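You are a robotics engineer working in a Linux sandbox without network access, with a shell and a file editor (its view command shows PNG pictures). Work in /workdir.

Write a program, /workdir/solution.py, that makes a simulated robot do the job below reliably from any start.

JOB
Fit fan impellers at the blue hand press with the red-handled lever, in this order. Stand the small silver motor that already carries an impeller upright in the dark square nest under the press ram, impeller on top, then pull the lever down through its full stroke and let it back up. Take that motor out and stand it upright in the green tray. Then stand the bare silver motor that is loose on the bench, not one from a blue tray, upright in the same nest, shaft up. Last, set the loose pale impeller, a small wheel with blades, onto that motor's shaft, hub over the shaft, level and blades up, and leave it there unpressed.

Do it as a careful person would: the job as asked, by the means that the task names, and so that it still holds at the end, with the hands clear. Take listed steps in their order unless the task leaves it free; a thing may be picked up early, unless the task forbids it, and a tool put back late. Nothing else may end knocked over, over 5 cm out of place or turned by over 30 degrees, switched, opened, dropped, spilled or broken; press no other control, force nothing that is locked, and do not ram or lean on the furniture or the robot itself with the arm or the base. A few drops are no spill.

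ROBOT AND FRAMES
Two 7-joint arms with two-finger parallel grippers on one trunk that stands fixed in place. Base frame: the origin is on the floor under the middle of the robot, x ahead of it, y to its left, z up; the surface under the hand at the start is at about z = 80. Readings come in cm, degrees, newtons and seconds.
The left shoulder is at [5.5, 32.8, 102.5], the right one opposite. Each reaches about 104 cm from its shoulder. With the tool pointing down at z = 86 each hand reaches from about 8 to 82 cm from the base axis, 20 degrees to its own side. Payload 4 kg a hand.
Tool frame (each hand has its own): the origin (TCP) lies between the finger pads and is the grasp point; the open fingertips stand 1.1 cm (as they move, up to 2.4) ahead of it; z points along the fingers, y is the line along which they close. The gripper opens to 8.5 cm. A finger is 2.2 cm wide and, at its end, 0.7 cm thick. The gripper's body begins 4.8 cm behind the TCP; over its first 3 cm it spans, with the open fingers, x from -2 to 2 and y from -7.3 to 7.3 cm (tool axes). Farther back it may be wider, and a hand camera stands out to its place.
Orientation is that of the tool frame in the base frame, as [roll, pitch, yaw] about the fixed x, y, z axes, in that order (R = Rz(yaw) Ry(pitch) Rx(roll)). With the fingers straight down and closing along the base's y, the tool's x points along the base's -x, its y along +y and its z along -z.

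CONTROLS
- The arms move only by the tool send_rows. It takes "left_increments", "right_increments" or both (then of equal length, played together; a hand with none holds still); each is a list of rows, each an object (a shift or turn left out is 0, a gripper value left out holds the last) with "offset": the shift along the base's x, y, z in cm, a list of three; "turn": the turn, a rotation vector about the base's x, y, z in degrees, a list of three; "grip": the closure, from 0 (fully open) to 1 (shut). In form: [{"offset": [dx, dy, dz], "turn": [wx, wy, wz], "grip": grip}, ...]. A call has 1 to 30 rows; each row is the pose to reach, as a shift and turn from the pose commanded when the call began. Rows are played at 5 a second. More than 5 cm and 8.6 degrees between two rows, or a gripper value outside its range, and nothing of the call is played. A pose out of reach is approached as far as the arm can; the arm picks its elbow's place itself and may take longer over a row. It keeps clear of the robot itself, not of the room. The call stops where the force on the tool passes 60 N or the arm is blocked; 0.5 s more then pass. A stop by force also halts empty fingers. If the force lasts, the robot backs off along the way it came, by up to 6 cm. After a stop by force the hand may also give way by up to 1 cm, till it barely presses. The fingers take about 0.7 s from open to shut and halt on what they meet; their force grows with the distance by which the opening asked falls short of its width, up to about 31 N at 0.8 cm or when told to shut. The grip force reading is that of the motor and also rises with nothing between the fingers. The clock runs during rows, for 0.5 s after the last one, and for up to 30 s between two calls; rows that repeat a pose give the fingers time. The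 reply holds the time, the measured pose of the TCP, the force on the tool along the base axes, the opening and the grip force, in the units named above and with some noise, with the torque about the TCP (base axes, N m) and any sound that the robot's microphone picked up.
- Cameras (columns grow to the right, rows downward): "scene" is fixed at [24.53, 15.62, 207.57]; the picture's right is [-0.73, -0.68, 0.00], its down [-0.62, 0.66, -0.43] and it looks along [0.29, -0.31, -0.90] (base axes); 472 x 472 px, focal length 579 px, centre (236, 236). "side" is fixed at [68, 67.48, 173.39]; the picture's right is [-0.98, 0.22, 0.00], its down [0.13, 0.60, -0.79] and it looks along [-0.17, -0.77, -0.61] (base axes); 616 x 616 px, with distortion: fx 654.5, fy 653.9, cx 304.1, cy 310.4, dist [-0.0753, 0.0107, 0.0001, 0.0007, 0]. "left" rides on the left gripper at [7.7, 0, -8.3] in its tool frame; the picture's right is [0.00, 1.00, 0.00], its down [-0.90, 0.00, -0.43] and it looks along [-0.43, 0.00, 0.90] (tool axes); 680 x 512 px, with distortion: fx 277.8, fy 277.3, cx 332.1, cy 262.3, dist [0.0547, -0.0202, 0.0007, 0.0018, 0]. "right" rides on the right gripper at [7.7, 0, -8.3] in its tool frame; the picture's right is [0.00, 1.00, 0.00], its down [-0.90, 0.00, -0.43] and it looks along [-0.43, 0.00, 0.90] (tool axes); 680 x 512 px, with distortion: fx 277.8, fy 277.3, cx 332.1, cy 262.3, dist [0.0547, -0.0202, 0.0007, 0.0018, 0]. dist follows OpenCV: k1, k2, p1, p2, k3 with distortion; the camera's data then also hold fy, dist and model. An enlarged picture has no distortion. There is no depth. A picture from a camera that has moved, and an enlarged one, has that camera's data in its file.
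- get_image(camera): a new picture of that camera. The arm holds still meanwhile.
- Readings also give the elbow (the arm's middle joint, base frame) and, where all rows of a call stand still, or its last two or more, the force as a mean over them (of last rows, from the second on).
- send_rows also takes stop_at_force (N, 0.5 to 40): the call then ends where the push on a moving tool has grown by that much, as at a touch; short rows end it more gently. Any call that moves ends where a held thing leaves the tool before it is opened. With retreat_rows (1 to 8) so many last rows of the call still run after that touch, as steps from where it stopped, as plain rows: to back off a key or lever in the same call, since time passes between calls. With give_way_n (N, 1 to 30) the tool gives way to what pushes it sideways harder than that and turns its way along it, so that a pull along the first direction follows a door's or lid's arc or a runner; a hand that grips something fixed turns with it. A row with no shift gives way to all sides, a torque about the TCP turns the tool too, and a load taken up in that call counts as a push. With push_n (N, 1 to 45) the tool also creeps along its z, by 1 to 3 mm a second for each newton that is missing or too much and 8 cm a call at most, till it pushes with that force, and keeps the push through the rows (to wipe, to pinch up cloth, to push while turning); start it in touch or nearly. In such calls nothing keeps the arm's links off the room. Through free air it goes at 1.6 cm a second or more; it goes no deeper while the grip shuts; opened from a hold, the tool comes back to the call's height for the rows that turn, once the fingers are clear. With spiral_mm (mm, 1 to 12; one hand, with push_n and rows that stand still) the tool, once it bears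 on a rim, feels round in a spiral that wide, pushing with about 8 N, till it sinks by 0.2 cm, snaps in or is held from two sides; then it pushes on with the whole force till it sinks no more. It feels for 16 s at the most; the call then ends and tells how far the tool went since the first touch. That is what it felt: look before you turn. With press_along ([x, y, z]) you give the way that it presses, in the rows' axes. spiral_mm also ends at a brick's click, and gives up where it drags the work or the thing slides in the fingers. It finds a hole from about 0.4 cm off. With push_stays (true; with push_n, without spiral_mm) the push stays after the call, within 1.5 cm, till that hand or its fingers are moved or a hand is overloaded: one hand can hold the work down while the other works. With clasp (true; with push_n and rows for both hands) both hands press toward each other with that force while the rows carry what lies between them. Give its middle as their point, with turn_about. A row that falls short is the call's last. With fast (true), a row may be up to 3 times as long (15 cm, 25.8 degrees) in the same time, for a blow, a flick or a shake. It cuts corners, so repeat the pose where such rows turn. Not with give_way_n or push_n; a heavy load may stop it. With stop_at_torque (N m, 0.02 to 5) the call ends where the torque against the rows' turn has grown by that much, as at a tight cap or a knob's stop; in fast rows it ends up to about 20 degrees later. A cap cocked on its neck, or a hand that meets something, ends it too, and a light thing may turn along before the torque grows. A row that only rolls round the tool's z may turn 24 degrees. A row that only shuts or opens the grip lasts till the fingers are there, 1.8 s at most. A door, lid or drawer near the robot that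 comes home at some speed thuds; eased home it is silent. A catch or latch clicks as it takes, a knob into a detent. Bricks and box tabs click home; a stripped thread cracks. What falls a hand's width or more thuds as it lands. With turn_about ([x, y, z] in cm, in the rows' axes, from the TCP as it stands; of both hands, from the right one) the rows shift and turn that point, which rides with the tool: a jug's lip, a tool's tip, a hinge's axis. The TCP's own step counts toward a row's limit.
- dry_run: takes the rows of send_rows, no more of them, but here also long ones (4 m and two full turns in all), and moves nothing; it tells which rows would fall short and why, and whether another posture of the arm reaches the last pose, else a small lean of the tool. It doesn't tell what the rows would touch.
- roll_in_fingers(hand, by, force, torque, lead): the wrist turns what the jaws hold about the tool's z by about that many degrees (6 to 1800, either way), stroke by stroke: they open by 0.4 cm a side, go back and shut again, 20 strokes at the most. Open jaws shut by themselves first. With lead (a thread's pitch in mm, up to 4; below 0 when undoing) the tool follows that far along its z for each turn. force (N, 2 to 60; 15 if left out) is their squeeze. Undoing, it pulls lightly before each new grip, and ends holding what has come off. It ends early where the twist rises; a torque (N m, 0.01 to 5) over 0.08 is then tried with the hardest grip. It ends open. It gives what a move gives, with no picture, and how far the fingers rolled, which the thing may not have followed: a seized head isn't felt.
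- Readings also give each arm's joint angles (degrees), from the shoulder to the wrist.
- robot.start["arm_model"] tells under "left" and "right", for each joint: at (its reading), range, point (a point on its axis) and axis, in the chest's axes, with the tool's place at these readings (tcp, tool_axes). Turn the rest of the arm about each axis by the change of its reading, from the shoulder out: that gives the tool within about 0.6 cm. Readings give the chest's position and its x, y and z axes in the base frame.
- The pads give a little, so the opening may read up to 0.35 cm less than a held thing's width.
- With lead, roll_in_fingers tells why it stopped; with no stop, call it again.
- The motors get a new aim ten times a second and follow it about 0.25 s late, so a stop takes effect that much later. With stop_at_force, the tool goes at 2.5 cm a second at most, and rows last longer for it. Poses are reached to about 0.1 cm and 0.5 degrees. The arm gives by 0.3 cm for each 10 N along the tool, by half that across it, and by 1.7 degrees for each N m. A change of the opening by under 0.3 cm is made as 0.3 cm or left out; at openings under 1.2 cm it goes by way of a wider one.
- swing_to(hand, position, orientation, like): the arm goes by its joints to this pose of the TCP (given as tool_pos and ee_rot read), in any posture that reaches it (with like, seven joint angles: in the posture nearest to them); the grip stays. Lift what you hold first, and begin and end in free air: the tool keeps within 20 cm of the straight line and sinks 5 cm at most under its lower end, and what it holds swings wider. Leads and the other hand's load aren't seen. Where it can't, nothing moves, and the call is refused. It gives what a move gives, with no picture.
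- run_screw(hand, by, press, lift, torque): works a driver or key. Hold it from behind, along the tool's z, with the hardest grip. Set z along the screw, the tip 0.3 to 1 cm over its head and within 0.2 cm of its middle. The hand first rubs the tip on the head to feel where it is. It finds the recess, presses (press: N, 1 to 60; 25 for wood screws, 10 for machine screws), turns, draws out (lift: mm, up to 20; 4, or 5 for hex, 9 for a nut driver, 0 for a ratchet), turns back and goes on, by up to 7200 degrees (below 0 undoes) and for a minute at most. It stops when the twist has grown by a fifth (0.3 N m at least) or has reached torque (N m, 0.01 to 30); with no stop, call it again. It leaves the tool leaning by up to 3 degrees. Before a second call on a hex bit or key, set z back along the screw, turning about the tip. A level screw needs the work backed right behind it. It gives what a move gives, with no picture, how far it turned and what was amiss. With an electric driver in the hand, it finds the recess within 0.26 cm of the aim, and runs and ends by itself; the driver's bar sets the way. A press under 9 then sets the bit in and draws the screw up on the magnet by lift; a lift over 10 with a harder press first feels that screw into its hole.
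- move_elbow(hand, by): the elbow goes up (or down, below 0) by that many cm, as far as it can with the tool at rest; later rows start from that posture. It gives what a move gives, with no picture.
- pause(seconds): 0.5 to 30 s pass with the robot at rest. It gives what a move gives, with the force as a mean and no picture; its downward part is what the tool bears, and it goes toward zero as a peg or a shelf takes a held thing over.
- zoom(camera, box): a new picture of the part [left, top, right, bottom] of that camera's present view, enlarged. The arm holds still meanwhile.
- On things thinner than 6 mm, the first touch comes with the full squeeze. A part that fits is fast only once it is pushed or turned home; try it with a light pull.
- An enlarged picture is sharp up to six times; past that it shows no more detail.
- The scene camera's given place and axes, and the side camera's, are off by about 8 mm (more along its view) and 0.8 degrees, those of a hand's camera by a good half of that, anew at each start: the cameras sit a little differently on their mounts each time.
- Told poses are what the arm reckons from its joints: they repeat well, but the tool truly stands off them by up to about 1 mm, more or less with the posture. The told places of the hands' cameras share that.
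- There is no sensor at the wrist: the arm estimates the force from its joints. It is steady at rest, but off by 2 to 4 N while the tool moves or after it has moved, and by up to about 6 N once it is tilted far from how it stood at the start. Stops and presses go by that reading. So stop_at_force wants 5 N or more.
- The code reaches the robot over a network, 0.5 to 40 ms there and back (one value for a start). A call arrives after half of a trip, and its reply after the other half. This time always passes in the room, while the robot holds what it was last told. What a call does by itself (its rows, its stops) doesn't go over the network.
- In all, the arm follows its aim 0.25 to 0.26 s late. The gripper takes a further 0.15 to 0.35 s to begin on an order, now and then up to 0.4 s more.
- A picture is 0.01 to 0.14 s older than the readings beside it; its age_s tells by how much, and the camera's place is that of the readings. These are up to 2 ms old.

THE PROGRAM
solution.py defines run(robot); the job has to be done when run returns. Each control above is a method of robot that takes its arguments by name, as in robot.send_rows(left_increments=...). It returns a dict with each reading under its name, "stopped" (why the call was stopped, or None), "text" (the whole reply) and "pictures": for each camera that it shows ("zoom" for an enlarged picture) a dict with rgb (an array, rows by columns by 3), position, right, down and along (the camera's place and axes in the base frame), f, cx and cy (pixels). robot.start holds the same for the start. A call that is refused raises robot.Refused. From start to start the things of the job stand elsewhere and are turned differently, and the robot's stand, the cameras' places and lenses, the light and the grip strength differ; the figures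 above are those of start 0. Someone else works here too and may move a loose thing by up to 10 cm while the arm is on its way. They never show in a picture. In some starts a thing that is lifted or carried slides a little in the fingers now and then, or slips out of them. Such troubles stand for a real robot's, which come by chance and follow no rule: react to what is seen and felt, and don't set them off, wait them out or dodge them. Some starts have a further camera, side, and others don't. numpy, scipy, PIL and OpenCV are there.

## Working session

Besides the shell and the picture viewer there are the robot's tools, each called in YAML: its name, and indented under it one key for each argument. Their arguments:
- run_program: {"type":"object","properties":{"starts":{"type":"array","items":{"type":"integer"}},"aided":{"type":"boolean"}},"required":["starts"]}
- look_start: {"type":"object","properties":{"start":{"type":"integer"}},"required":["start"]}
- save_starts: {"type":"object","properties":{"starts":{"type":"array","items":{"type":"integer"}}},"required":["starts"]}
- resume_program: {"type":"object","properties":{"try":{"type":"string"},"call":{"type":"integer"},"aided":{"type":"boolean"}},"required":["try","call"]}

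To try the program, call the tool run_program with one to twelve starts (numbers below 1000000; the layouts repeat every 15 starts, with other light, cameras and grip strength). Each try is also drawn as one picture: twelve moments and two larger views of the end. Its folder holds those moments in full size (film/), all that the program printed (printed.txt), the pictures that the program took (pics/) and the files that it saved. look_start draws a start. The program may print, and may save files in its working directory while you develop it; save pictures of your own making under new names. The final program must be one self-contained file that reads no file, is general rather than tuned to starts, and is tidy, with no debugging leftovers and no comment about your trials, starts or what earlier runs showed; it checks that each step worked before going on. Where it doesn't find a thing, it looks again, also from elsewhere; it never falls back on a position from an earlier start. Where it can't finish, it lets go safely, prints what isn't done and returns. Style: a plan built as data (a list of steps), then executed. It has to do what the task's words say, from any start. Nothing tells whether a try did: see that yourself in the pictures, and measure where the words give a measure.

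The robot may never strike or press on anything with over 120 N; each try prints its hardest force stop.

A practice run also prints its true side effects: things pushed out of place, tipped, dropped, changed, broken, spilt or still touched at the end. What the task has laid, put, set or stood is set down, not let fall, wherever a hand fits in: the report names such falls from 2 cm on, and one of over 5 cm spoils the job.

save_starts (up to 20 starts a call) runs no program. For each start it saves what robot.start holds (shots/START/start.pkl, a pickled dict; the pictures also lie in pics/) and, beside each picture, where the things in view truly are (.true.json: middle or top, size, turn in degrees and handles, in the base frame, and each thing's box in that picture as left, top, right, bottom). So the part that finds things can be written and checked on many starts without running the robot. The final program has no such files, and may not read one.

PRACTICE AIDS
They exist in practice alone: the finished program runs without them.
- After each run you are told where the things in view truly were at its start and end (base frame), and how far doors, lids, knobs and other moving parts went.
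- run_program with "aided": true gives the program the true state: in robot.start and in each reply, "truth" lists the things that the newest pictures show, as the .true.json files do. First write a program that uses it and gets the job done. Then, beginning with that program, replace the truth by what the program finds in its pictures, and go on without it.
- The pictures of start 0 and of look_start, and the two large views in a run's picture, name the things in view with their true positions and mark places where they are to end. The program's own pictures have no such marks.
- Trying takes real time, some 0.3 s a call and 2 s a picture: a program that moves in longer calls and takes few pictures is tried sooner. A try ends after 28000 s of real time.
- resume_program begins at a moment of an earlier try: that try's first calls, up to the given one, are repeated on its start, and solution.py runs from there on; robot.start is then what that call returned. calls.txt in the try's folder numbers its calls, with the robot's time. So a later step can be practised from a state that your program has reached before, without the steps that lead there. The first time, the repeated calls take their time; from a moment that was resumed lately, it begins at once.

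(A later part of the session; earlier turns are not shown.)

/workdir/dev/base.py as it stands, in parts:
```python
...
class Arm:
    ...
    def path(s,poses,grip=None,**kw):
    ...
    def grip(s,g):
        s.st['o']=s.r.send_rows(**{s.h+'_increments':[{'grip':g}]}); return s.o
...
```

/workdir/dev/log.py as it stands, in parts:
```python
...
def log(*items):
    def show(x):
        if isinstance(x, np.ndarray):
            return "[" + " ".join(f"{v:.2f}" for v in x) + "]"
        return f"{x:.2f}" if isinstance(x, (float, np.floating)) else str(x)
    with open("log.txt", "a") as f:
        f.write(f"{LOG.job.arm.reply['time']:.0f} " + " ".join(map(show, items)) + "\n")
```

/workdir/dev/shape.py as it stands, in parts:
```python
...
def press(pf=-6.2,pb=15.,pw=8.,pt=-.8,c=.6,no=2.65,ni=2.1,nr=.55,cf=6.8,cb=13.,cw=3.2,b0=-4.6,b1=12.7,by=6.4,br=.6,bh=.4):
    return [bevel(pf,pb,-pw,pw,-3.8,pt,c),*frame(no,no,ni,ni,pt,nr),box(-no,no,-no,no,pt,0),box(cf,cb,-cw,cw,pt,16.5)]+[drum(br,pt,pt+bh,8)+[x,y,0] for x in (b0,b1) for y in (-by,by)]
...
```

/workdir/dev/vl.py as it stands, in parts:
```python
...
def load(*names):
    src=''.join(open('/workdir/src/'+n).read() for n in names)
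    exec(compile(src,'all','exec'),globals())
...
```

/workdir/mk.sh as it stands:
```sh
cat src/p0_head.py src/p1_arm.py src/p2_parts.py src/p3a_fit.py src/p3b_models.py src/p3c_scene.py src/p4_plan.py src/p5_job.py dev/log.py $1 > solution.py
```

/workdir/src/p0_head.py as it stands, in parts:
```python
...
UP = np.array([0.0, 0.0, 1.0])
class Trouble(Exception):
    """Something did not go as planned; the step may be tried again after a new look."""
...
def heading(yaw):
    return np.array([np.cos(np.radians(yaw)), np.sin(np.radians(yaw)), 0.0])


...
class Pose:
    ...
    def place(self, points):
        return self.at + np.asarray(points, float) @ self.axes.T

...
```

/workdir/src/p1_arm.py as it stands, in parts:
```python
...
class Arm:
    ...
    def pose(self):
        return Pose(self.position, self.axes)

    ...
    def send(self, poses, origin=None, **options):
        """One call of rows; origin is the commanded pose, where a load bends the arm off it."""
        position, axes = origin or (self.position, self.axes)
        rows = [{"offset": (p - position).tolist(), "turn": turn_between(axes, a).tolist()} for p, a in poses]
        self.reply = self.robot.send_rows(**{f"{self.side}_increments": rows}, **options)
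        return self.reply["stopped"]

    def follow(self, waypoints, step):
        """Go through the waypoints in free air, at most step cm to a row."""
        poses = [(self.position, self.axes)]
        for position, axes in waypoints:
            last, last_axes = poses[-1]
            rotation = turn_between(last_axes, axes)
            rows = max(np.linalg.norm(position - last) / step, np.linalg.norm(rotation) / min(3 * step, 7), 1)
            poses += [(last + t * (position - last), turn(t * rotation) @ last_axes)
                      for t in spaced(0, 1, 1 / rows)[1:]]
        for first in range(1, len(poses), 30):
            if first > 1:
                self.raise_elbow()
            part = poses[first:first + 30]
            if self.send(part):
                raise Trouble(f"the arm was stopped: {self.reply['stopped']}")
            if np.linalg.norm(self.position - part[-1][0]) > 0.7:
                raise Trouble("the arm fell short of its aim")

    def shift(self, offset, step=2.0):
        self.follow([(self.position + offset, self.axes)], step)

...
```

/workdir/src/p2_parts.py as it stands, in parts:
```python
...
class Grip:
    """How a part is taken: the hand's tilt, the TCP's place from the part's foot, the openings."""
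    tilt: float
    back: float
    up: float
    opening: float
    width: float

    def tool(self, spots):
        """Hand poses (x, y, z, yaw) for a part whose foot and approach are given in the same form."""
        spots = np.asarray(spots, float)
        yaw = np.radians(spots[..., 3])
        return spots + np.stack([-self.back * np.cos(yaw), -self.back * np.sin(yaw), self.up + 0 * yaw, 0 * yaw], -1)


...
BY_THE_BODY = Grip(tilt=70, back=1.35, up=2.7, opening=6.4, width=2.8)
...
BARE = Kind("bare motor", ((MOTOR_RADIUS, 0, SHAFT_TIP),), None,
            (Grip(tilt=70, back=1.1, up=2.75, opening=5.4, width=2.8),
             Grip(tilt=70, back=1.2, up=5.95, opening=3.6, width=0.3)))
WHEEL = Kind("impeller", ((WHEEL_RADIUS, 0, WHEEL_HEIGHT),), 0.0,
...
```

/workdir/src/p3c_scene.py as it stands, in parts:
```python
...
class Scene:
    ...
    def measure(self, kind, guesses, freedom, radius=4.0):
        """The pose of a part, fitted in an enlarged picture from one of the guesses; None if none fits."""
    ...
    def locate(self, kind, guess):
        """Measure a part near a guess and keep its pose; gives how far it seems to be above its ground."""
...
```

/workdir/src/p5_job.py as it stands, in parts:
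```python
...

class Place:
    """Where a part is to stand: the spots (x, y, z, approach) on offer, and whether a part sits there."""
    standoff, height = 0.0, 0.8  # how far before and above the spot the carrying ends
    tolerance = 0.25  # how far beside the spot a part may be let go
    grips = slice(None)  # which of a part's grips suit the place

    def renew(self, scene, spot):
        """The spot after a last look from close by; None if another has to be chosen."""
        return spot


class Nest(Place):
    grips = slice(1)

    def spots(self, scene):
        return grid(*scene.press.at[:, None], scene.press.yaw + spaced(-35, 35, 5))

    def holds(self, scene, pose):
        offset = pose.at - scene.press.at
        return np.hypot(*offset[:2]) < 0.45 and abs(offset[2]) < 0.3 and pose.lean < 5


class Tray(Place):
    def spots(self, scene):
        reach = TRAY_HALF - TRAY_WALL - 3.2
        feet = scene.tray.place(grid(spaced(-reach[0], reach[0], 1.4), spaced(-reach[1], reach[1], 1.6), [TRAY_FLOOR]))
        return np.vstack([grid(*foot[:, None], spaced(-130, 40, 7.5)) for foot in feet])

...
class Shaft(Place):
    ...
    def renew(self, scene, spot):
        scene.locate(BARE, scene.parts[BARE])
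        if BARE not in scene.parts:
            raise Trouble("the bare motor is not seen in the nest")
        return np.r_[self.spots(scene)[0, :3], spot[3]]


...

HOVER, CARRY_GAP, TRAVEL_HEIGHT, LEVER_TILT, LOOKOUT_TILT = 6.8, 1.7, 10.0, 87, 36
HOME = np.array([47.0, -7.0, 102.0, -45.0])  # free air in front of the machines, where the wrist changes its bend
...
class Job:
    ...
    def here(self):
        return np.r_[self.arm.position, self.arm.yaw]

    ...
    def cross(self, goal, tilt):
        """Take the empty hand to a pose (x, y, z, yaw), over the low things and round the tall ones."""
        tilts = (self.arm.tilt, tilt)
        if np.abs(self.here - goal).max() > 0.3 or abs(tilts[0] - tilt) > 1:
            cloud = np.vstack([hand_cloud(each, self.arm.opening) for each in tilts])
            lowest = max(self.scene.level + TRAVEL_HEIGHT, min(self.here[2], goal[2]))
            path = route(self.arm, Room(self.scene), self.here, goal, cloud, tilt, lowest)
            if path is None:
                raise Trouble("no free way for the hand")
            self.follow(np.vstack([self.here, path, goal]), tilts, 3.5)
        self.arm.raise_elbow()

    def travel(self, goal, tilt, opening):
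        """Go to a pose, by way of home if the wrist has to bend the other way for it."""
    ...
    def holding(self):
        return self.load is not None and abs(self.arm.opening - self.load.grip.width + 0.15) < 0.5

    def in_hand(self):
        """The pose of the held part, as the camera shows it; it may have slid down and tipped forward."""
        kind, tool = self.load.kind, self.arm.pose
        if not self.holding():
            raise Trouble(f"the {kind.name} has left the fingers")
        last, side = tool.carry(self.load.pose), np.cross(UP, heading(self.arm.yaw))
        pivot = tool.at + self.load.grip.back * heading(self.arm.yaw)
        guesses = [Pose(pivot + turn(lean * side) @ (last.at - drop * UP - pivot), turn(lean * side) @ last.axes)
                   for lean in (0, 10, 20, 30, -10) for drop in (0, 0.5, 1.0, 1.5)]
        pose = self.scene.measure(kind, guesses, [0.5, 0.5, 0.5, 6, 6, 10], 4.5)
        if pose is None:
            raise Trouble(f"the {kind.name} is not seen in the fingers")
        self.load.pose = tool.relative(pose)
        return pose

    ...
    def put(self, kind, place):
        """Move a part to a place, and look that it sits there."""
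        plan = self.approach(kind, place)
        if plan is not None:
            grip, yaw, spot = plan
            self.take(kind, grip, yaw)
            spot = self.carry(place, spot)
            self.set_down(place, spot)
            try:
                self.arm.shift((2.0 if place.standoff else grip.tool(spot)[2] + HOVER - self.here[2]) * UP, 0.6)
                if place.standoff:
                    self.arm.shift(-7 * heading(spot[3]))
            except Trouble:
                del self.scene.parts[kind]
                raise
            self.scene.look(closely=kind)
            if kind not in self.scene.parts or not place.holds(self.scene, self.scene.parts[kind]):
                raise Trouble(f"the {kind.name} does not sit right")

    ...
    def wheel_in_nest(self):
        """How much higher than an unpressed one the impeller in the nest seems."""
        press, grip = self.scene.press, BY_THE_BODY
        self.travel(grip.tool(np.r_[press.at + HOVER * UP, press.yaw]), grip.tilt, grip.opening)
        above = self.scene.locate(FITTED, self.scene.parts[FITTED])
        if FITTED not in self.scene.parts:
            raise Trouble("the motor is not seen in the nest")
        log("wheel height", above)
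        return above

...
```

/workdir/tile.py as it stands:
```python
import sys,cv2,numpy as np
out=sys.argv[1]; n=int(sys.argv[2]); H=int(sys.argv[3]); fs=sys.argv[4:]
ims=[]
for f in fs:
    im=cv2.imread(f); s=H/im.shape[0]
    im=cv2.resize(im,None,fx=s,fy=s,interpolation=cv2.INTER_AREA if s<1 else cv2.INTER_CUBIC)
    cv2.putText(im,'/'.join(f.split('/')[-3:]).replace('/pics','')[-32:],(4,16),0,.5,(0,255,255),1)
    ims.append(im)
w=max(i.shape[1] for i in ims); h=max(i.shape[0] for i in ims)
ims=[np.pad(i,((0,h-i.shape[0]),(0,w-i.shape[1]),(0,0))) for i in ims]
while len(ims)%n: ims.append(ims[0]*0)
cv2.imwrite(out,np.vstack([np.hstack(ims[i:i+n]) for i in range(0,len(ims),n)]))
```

run_program:
  starts: [0,1,2]

```text
start 0: the program ran to its end; ended at 234 s after 145 calls; force stops 0; side effects: none; picture: runs/023_start0/film.png
truly, at the start (base frame, cm): motor with loose impeller middle [56.9, 0.5, 82.6], turned 3.0 degrees; arbor press nest top [68.0, 3.0, 83.8], turned -90.0 degrees; arbor press lever middle [74.5, -3.0, 116.3], turned to -0.0 degrees (shut 0.0, open 100.0); passed tray top [49.2, -45.5, 80.4], turned -92.0 degrees; untested small motor middle [47.2, -18.0, 82.6], turned 145.0 degrees; unchecked impeller middle [40.6, -13.8, 80.8], turned 82.0 degrees; motor tester ram middle [70.0, -30.0, 103.9], slid to 0.0 (shut 0.0, open 8.5); passed tray middle [49.2, -45.5, 81.5], turned -92.0 degrees; motor tester power switch middle [67.5, -42.7, 84.8], turned to 0.0 degrees (shut 0.0, open 70.0); arbor press ram middle [68.0, 3.0, 106.5], slid to -0.0 (shut 0.0, open 6.0); motor tester start button middle [68.1, -48.0, 84.5], slid to -0.0 (shut 0.0, open 0.4)
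truly, at the end (base frame, cm): motor with loose impeller middle [51.1, -51.2, 83.0], turned -48.0 degrees; arbor press nest top [68.0, 3.0, 83.8], turned -90.0 degrees; arbor press lever middle [74.5, -3.0, 116.3], turned to -0.0 degrees (shut 0.0, open 100.0); passed tray top [49.2, -45.5, 80.4], turned -92.0 degrees; untested small motor middle [68.0, 3.1, 86.4], turned -165.0 degrees; unchecked impeller middle [67.9, 3.2, 89.9], turned 150.0 degrees; arbor press ram middle [68.0, 3.0, 106.5], slid to 0.0 (shut 0.0, open 6.0); motor tester ram middle [70.0, -30.0, 103.9], slid to 0.0 (shut 0.0, open 8.5); motor bench tools drawer middle [42.0, -23.0, 69.0], slid to 0.0 (shut 0.0, open 35.2); motor reject tray middle [40.0, -68.3, 82.5], turned 0.0 degrees
truly, parts that move: arbor press lever turns from 0 (shut) to 100 (open) degrees: -0 at the start, -0 to 99.9 on the way, -0 at the end; motor tester ram slides from 0 (shut) to 85 (open) mm: 0 at the start, 0 to 0 on the way, 0 at the end; motor tester power switch turns from 0 (shut) to 70 (open) degrees: 0 at the start, 0 to 0 on the way, 0 at the end; arbor press ram slides from 0 (shut) to 60 (open) mm: -0 at the start, -0 to 60 on the way, 0 at the end; motor tester start button slides from 0 (shut) to 4 (open) mm: -0 at the start, -0 to -0 on the way, -0 at the end; impeller balancer power switch turns from 0 (shut) to 70 (open) degrees: 0 at the start, 0 to 0 on the way, 0 at the end; impeller slides from 0 (shut) to 5 (open) mm: 0 at the start, 0 to 5 on the way, 5 at the end; motor bench tools drawer slides from 0 (shut) to 352 (open) mm: 0 at the start, 0 to 0 on the way, 0 at the end
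The job is done.

start 1: the program ran to its end; ended at 229 s after 147 calls; force stops 0; side effects: none; picture: runs/023_start1/film.png
truly, at the start (base frame, cm): motor with loose impeller middle [65.6, 19.3, 82.6], turned 137.0 degrees; arbor press nest top [68.0, 8.0, 83.8], turned -90.0 degrees; arbor press lever middle [74.5, 2.0, 116.3], turned to -0.0 degrees (shut 0.0, open 100.0); passed tray top [37.9, -22.1, 80.4], turned 90.0 degrees; untested small motor middle [51.5, 6.1, 82.6], turned 90.0 degrees; unchecked impeller middle [39.9, -3.9, 80.8], turned -77.0 degrees; passed tray middle [37.9, -22.1, 81.5], turned 90.0 degrees; motor reject tray middle [40.0, -48.1, 82.5], turned 0.0 degrees; motor tester ram middle [70.0, -25.0, 103.9], slid to 0.0 (shut 0.0, open 8.5); arbor press ram middle [68.0, 8.0, 106.5], slid to -0.0 (shut 0.0, open 6.0); motor tester power switch middle [67.5, -37.7, 84.8], turned to 0.0 degrees (shut 0.0, open 70.0); impeller middle [65.6, 19.3, 85.5], slid to 0.0 (shut 0.0, open 0.5); motor tester start button middle [68.1, -43.0, 84.5], slid to -0.0 (shut 0.0, open 0.4)
truly, at the end (base frame, cm): motor with loose impeller middle [39.8, -27.8, 83.0], turned 149.0 degrees; arbor press nest top [68.0, 8.0, 83.8], turned -90.0 degrees; arbor press lever middle [74.5, 2.0, 116.3], turned to -0.0 degrees (shut 0.0, open 100.0); passed tray top [37.9, -22.1, 80.4], turned 90.0 degrees; untested small motor middle [68.0, 7.9, 86.4], turned 145.0 degrees; unchecked impeller middle [67.9, 7.9, 89.9], turned 0.0 degrees; arbor press ram middle [68.0, 8.0, 106.5], slid to 0.0 (shut 0.0, open 6.0); passed tray middle [37.9, -22.1, 81.5], turned 90.0 degrees; motor tester ram middle [70.0, -25.0, 103.9],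 slid to 0.0 (shut 0.0, open 8.5); motor bench tools drawer middle [42.0, -18.0, 69.0], slid to 0.0 (shut 0.0, open 35.2); impeller middle [39.8, -27.8, 85.4], slid to 0.5 (shut 0.0, open 0.5); to check tray middle [38.0, -73.1, 81.5], turned -90.0 degrees; motor reject tray middle [40.0, -48.1, 82.5], turned 0.0 degrees
truly, parts that move: arbor press lever turns from 0 (shut) to 100 (open) degrees: -0 at the start, -0 to 100 on the way, -0 at the end; motor tester ram slides from 0 (shut) to 85 (open) mm: 0 at the start, 0 to 0 on the way, 0 at the end; arbor press ram slides from 0 (shut) to 60 (open) mm: -0 at the start, -0 to 60 on the way, 0 at the end; motor tester power switch turns from 0 (shut) to 70 (open) degrees: 0 at the start, 0 to 0 on the way, 0 at the end; impeller slides from 0 (shut) to 5 (open) mm: 0 at the start, 0 to 5 on the way, 5 at the end; motor tester start button slides from 0 (shut) to 4 (open) mm: -0 at the start, -0 to -0 on the way, -0 at the end; impeller balancer power switch turns from 0 (shut) to 70 (open) degrees: 0 at the start, 0 to 0 on the way, 0 at the end; motor bench tools drawer slides from 0 (shut) to 352 (open) mm: 0 at the start, 0 to 0 on the way, 0 at the end
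The job is done.

start 2: the program ran to its end; ended at 274 s after 184 calls; force stops 0; side effects: none; picture: runs/023_start2/film.png
truly, at the start (base frame, cm): motor with loose impeller middle [56.8, 9.9, 82.6], turned 165.0 degrees; arbor press nest top [68.0, 3.0, 83.8], turned -90.0 degrees; arbor press lever middle [74.5, -3.0, 116.3], turned to -0.0 degrees (shut 0.0, open 100.0); passed tray top [50.0, -42.3, 80.4], turned -102.0 degrees; untested small motor middle [64.5, -7.0, 82.6], turned 7.0 degrees; unchecked impeller middle [50.0, -22.0, 80.8], turned -64.0 degrees; motor tester ram middle [70.0, -30.0, 103.9], slid to 0.0 (shut 0.0, open 8.5); passed tray middle [50.0, -42.3, 81.5], turned -102.0 degrees; impeller middle [56.8, 9.9, 85.5], slid to 0.0 (shut 0.0, open 0.5); motor tester power switch middle [67.5, -42.7, 84.8], turned to 0.0 degrees (shut 0.0, open 70.0); arbor press ram middle [68.0, 3.0, 106.5], slid to -0.0 (shut 0.0, open 6.0); motor tester start button middle [68.1, -48.0, 84.5], slid to -0.0 (shut 0.0, open 0.4)
truly, at the end (base frame, cm): motor with loose impeller middle [52.4, -47.3, 83.0], turned 115.0 degrees; arbor press nest top [68.0, 3.0, 83.8], turned -90.0 degrees; arbor press lever middle [74.5, -3.0, 116.3], turned to -0.0 degrees (shut 0.0, open 100.0); passed tray top [50.0, -42.3, 80.4], turned -102.0 degrees; untested small motor middle [67.9, 2.8, 86.4], turned 22.0 degrees; unchecked impeller middle [67.8, 2.7, 89.9], turned -34.0 degrees; arbor press ram middle [68.0, 3.0, 106.5], slid to 0.0 (shut 0.0, open 6.0); motor tester ram middle [70.0, -30.0, 103.9], slid to 0.0 (shut 0.0, open 8.5); motor bench tools drawer middle [42.0, -23.0, 69.0], slid to 0.0 (shut 0.0, open 35.2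); motor reject tray middle [40.0, -68.7, 82.5], turned 0.0 degrees
truly, parts that move: arbor press lever turns from 0 (shut) to 100 (open) degrees: -0 at the start, -0 to 100 on the way, -0 at the end; motor tester ram slides from 0 (shut) to 85 (open) mm: 0 at the start, 0 to 0 on the way, 0 at the end; impeller slides from 0 (shut) to 5 (open) mm: 0 at the start, 0 to 5 on the way, 5 at the end; motor tester power switch turns from 0 (shut) to 70 (open) degrees: 0 at the start, 0 to 0 on the way, 0 at the end; arbor press ram slides from 0 (shut) to 60 (open) mm: -0 at the start, -0 to 60 on the way, 0 at the end; motor tester start button slides from 0 (shut) to 4 (open) mm: -0 at the start, -0 to -0 on the way, -0 at the end; impeller balancer power switch turns from 0 (shut) to 70 (open) degrees: 0 at the start, 0 to 0 on the way, 0 at the end; motor bench tools drawer slides from 0 (shut) to 352 (open) mm: 0 at the start, 0 to 0 on the way, 0 at the end
Trouble while trying to stand the bare motor in the nest: the bare motor met nothing to stand on.
The job is done.
```

```bash
cd /workdir; cp solution.py v/sol_023.py; sed -n '/DONE pull/,$p' runs/023_start0/log.txt;  echo; sed -n '/DONE stand the bare/,$p' runs/023_start1/log.txt; echo; sed -n '/DONE stand that/,$p' runs/023_start2/log.txt; grep -h "lever 1" runs/023_start0/log.txt
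```

```text
125 DONE pull the lever through its stroke and let it back up
130 pressed motor 0.70 [67.96 3.05 83.87] 0.03
130    snapped [67.95 3.05 83.88]
148 pressed motor 0.78 [51.04 -51.21 81.76] 0.35
151 pressed motor 0.79 [51.05 -51.24 80.90] 0.34
151   off [-0.01 -0.03 0.53]
153   touch [0.06 -0.05 0.03] [1.90 0.20 2.30]
160 pressed motor 0.70 [51.12 -51.18 80.47] 0.09
160    snapped [51.11 -51.17 80.48]
160 DONE stand that motor in the green tray
167 bare motor 0.67 [47.17 -17.96 79.94] 0.14
167    snapped [47.14 -17.92 80.08]
179 bare motor 0.55 [67.88 3.08 85.99] 0.64
181 bare motor 0.55 [67.96 3.15 84.37] 0.20
181   off [0.02 0.03 0.49]
184   touch [0.08 0.04 -0.07] [0.40 -0.40 1.10]
190 bare motor 0.57 [68.03 3.14 83.74] 0.47
190    snapped [67.95 3.14 83.88]
190 DONE stand the bare motor in the nest
198 impeller 0.68 [40.54 -13.74 80.11] 0.08
198    snapped [40.55 -13.75 80.08]
211 bare motor 0.51 [67.90 3.15 83.80] 0.75
211    snapped [67.85 3.15 83.88]
212 impeller 0.69 [60.07 4.24 85.71] 0.48
217 impeller 0.71 [67.84 3.19 89.75] 0.39
217   off [-0.01 0.03 0.57]
220   touch [-0.02 -0.04 0.02] [0.90 0.50 -0.60]
224   touch [0.03 -0.08 0.01] [1.40 -0.30 0.00]
227   touch [-0.02 0.01 0.03] [0.00 -0.20 0.30]
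233 impeller 0.71 [67.80 3.17 89.12] 0.10
233    snapped [67.76 3.18 89.18]
233 DONE set the loose impeller on its shaft
234 DONE take the hand away

189 DONE stand the bare motor in the nest
198 impeller 0.65 [39.97 -3.90 80.09] 0.02
198    snapped [39.97 -3.90 80.09]
212 bare motor 0.51 [67.92 7.99 83.81] 0.56
212    snapped [67.86 7.97 83.89]
214 impeller 0.67 [60.01 9.12 85.65] 0.49
218 impeller 0.69 [67.89 7.99 89.74] 0.57
218   off [0.04 0.01 0.55]
221   touch [0.01 -0.03 -0.02] [-2.10 0.50 -2.70]
227 impeller 0.71 [67.86 7.94 89.17] 0.10
227    snapped [67.84 7.95 89.19]
227 DONE set the loose impeller on its shaft
229 DONE take the hand away

156 DONE stand that motor in the green tray
164 bare motor 0.62 [64.30 -6.87 79.77] 0.60
164    snapped [64.30 -6.90 79.90]
173 bare motor 0.48 [58.53 -12.68 81.02] 0.43
176 bare motor 0.46 [58.86 -12.61 78.36] 4.67
176   off [0.70 0.27 -1.54]
178 bare motor 0.48 [58.02 -12.98 80.97] 3.40
178   off [-0.15 -0.10 1.07]
181 bare motor 0.41 [55.87 -12.84 79.16] 20.10
181   off [-2.30 0.04 -0.74]
185 at [58.20 -14.58 87.14 20.00] 0.33
187 bare motor 0.49 [56.89 -14.31 78.17] 18.42
190 bare motor 0.39 [57.57 -14.93 80.59] 29.64
190   off [-0.63 -0.35 0.69]
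192 bare motor 0.42 [58.18 -14.59 81.14] 30.62
192   off [-0.02 -0.01 1.24]
204 candidate bare motor 0.94 [60.25 -14.50 80.00]
206 bare motor 0.53 [60.54 -14.35 79.62] 1.48
206    snapped [60.29 -14.46 79.90]
211 bare motor 0.56 [60.49 -14.45 79.68] 1.06
211    snapped [60.32 -14.46 79.90]
222 bare motor 0.56 [67.86 2.82 85.82] 1.10
224 bare motor 0.56 [68.02 2.97 84.15] 1.00
224   off [0.16 0.11 0.45]
226   touch [0.08 -0.04 -0.15] [1.90 1.90 -0.20]
233 bare motor 0.59 [67.88 2.82 83.53] 0.66
233    snapped [67.77 2.80 83.70]
233 DONE stand the bare motor in the nest
240 impeller 0.71 [49.84 -21.95 79.90] 0.08
240    snapped [49.84 -21.95 79.90]
252 bare motor 0.52 [67.65 2.77 83.65] 1.07
252    snapped [67.65 2.76 83.70]
253 impeller 0.71 [59.86 2.73 85.53] 0.18
257 impeller 0.74 [67.63 2.82 89.49] 0.21
257   off [-0.02 0.06 0.49]
260   touch [0.03 0.02 -0.03] [2.20 2.70 -1.30]
263   touch [0.01 -0.04 -0.01] [1.70 1.40 -3.70]
267   touch [-0.00 -0.02 -0.02] [2.10 1.60 -3.30]
272 impeller 0.73 [67.67 2.76 89.00] 0.12
272    snapped [67.67 2.76 89.00]
272 DONE set the loose impeller on its shaft
274 DONE take the hand away
104 lever 102 100.15 11.30
106 lever 105 100.90 23.35
```

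```bash
cd /workdir && cat > dev/pics.py <<'E'
"""pics.py run t0 t1 [ncols H]: tile the pictures taken between those robot times"""
import sys,glob,os,subprocess
run,t0,t1=sys.argv[1],float(sys.argv[2]),float(sys.argv[3])
calls=[l.split() for l in open(f'/workdir/runs/{run}/calls.txt') if l.split()[-1] in('zoom','get_image')]
fs=[f for f in sorted(glob.glob(f'/workdir/runs/{run}/pics/*.png'),key=lambda f:int(os.path.basename(f).split('_')[0])) if not os.path.basename(f).startswith('000')]
sel=[(c[0],c[1],f) for c,f in zip(calls,fs) if t0<=float(c[1])<=t1]
print([(a,b,os.path.basename(f)) for a,b,f in sel])
subprocess.run(['python','/workdir/tile.py','/workdir/v/t.png',*(sys.argv[4:] or ['3','380']),*[s[2] for s in sel]])
E
python dev/pics.py 023_start2 162 194; head -20 runs/023_start2/log.txt; grep "wheel height" runs/023_*/log.txt
```

```text
[('97', '163.1', '118_left.png'), ('99', '164.1', '120_zoom.png'), ('105', '173.5', '127_zoom.png'), ('108', '175.6', '130_zoom.png'), ('111', '178.4', '133_zoom.png'), ('114', '180.7', '137_zoom.png'), ('118', '187.3', '141_zoom.png'), ('121', '190.1', '145_zoom.png'), ('124', '192.2', '148_zoom.png')]
18 press 0.83 0.52 [67.68 3.00 83.80] -0.23
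18 candidate motor with the loose impeller 0.97 [56.50 10.00 80.10]
20 motor with the loose impeller 0.62 [56.57 9.89 80.02] 0.15
20    snapped [56.59 9.89 80.00]
20 candidate impeller 0.82 [49.75 -21.25 80.10]
21 impeller 0.68 [49.74 -21.97 79.89] 0.19
21    snapped [49.73 -21.84 80.00]
21 candidate bare motor 0.95 [64.00 -6.75 80.10]
22 bare motor 0.60 [64.24 -7.05 79.81] 0.62
22    snapped [64.16 -6.88 80.00]
30 press 0.85 0.52 [67.86 2.86 83.58] -0.23
30 tray score 0.84
30 tray 0.64 [49.73 -42.41 79.78] 77.35
30 DONE look over the bench
53 motor with the loose impeller 0.68 [56.65 9.92 79.98] 0.05
53    snapped [56.75 9.93 79.78]
63 motor with the loose impeller 0.73 [67.67 2.89 85.89] 0.32
66 motor with the loose impeller 0.74 [67.88 2.88 84.05] 0.33
66   off [0.02 0.02 0.47]
68   touch [0.04 -0.02 0.12] [2.20 1.00 -1.80]
runs/023_start0/log.txt:78 wheel height 0.11
runs/023_start0/log.txt:125 wheel height -0.52
runs/023_start1/log.txt:80 wheel height 0.04
runs/023_start1/log.txt:125 wheel height -0.50
runs/023_start2/log.txt:77 wheel height 0.12
runs/023_start2/log.txt:123 wheel height -0.49
```

View /workdir/v/t.png

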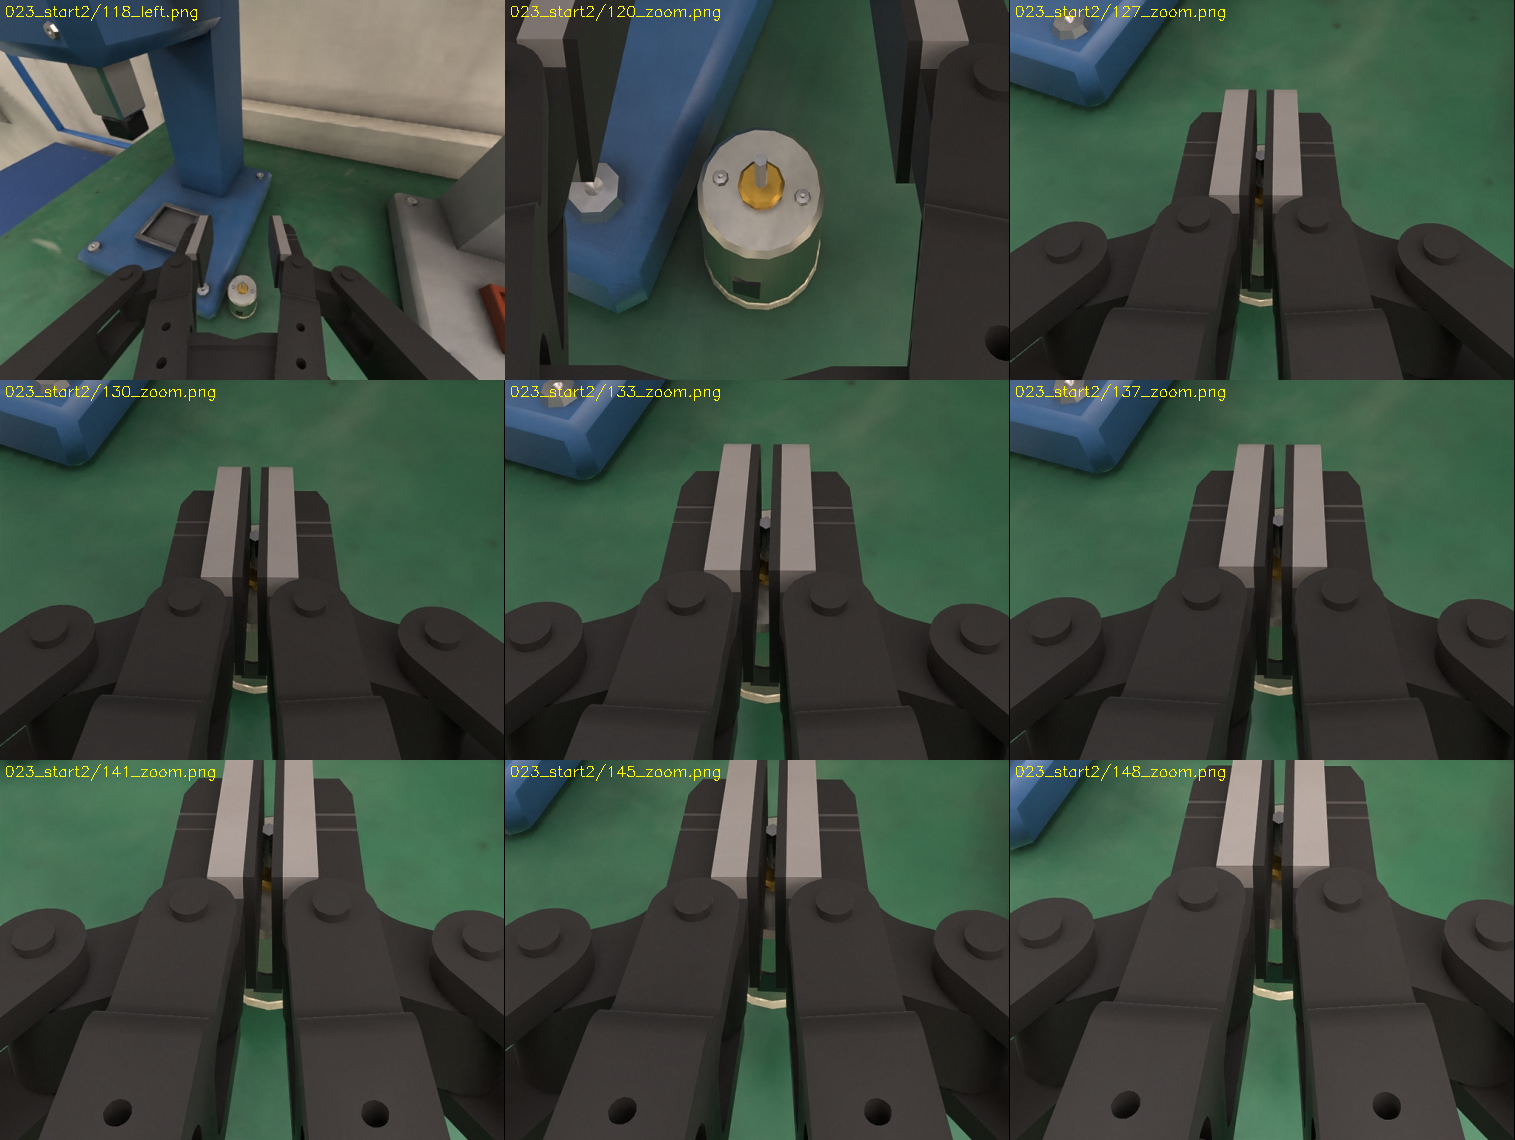

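```bash
cd /workdir && python - <<'E'
import sys; sys.path.insert(0,'dev'); from sub import *
sub('p2_parts.py',('''    width: float

''','''    width: float
    hides: bool = False  # whether the shut fingers hide the part from the camera

'''),("opening=3.6, width=0.3)","opening=3.6, width=0.3, hides=True)"))
sub('p5_job.py',
('''        return self.load is not None and abs(self.arm.opening - self.load.grip.width + 0.15) < 0.5
''','''        width = self.load.grip.width if self.load else np.nan
        return max(width - 0.65, width / 2) < self.arm.opening < width + 0.35
'''),
('''        pivot = tool.at + self.load''','''        if self.load.grip.hides:
            return last
        pivot = tool.at + self.load'''),
('''        """The spot after a last look from close by; None if another has to be chosen."""
        return spot
''','''        """The spot after a last look from close by; None if another has to be chosen."""
        return spot

    def viewpoint(self, scene, tool):
        """Where the hand goes from the pose in which it let go, to look at the result."""
        return tool + [0, 0, HOVER, 0]
'''),
('''        return np.hypot(*offset[:2]) < 0.45 and abs(offset[2]) < 0.3 and pose.lean < 5
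''','''        return np.hypot(*offset[:2]) < 0.45 and abs(offset[2]) < 0.3 and pose.lean < 5

    def viewpoint(self, scene, tool=None):
        return BY_THE_BODY.tool(np.r_[scene.press.at + HOVER * UP, scene.press.yaw])
'''),
('''        scene.locate(BARE, scene.parts[BARE])
        if BARE not in scene.parts:
            raise Trouble("the bare motor is not seen in the nest")
        return np.r_[self.spots(scene)[0, :3], spot[3]]
''','''        """Only check that the motor stands where the steeper look from above has found it."""
        seen = scene.measure(BARE, [scene.parts[BARE]], [0.6, 0.6, 0.05, 0, 0, 0])
        if seen is None or np.linalg.norm(seen.at - scene.parts[BARE].at) > 0.4:
            del scene.parts[BARE]
            raise Trouble("the bare motor is not where it was")
        return spot

    def viewpoint(self, scene, tool):
        return tool + np.r_[2 * UP - 7 * heading(tool[3]), 0]
'''),
('''                self.arm.shift((2.0 if place.standoff else grip.tool(spot)[2] + HOVER - self.here[2]) * UP, 0.6)
                if place.standoff:
                    self.arm.shift(-7 * heading(spot[3]))
''','''                viewpoint = place.viewpoint(self.scene, grip.tool(spot))
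                self.arm.shift((viewpoint[2] - self.here[2]) * UP, 0.6)
                self.cross(viewpoint, grip.tilt)
'''),
('''        press, grip = self.scene.press, BY_THE_BODY
        self.travel(grip.tool(np.r_[press.at + HOVER * UP, press.yaw]), grip.tilt, grip.opening)
''','''        self.travel(Nest().viewpoint(self.scene), BY_THE_BODY.tilt, BY_THE_BODY.opening)
'''),
('''class Place:''','''HOVER = 6.8  # how far over a grip the hand waits and looks


class Place:'''),
("HOVER, CARRY_GAP, TRAVEL_HEIGHT, LEVER_TILT, LOOKOUT_TILT = 6.8, 1.7,","CARRY_GAP, TRAVEL_HEIGHT, LEVER_TILT, LOOKOUT_TILT = 1.7,"),
("        if np.abs(self.here - goal).max() > 0.3 or abs(tilts[0] - tilt) > 1:","        if np.any(np.abs(self.here - goal) > [0.4, 0.4, 0.4, 1.5]) or abs(tilts[0] - tilt) > 1.5:"),
)
sub('p1_arm.py',('''            if self.send(part):
                raise''','''            if self.send(part):
                log("STOP", self.reply["stopped"], first, self.position, self.opening)
                raise'''),
('''        return self.reply["stopped"]
''','''        for line in self.reply["text"].split("\\n"):
            if "heard" in line or "out of reach" in line:
                log(">>", line[:150])
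        return self.reply["stopped"]
'''))
E
sh mk.sh
```

```text
(no output)
```

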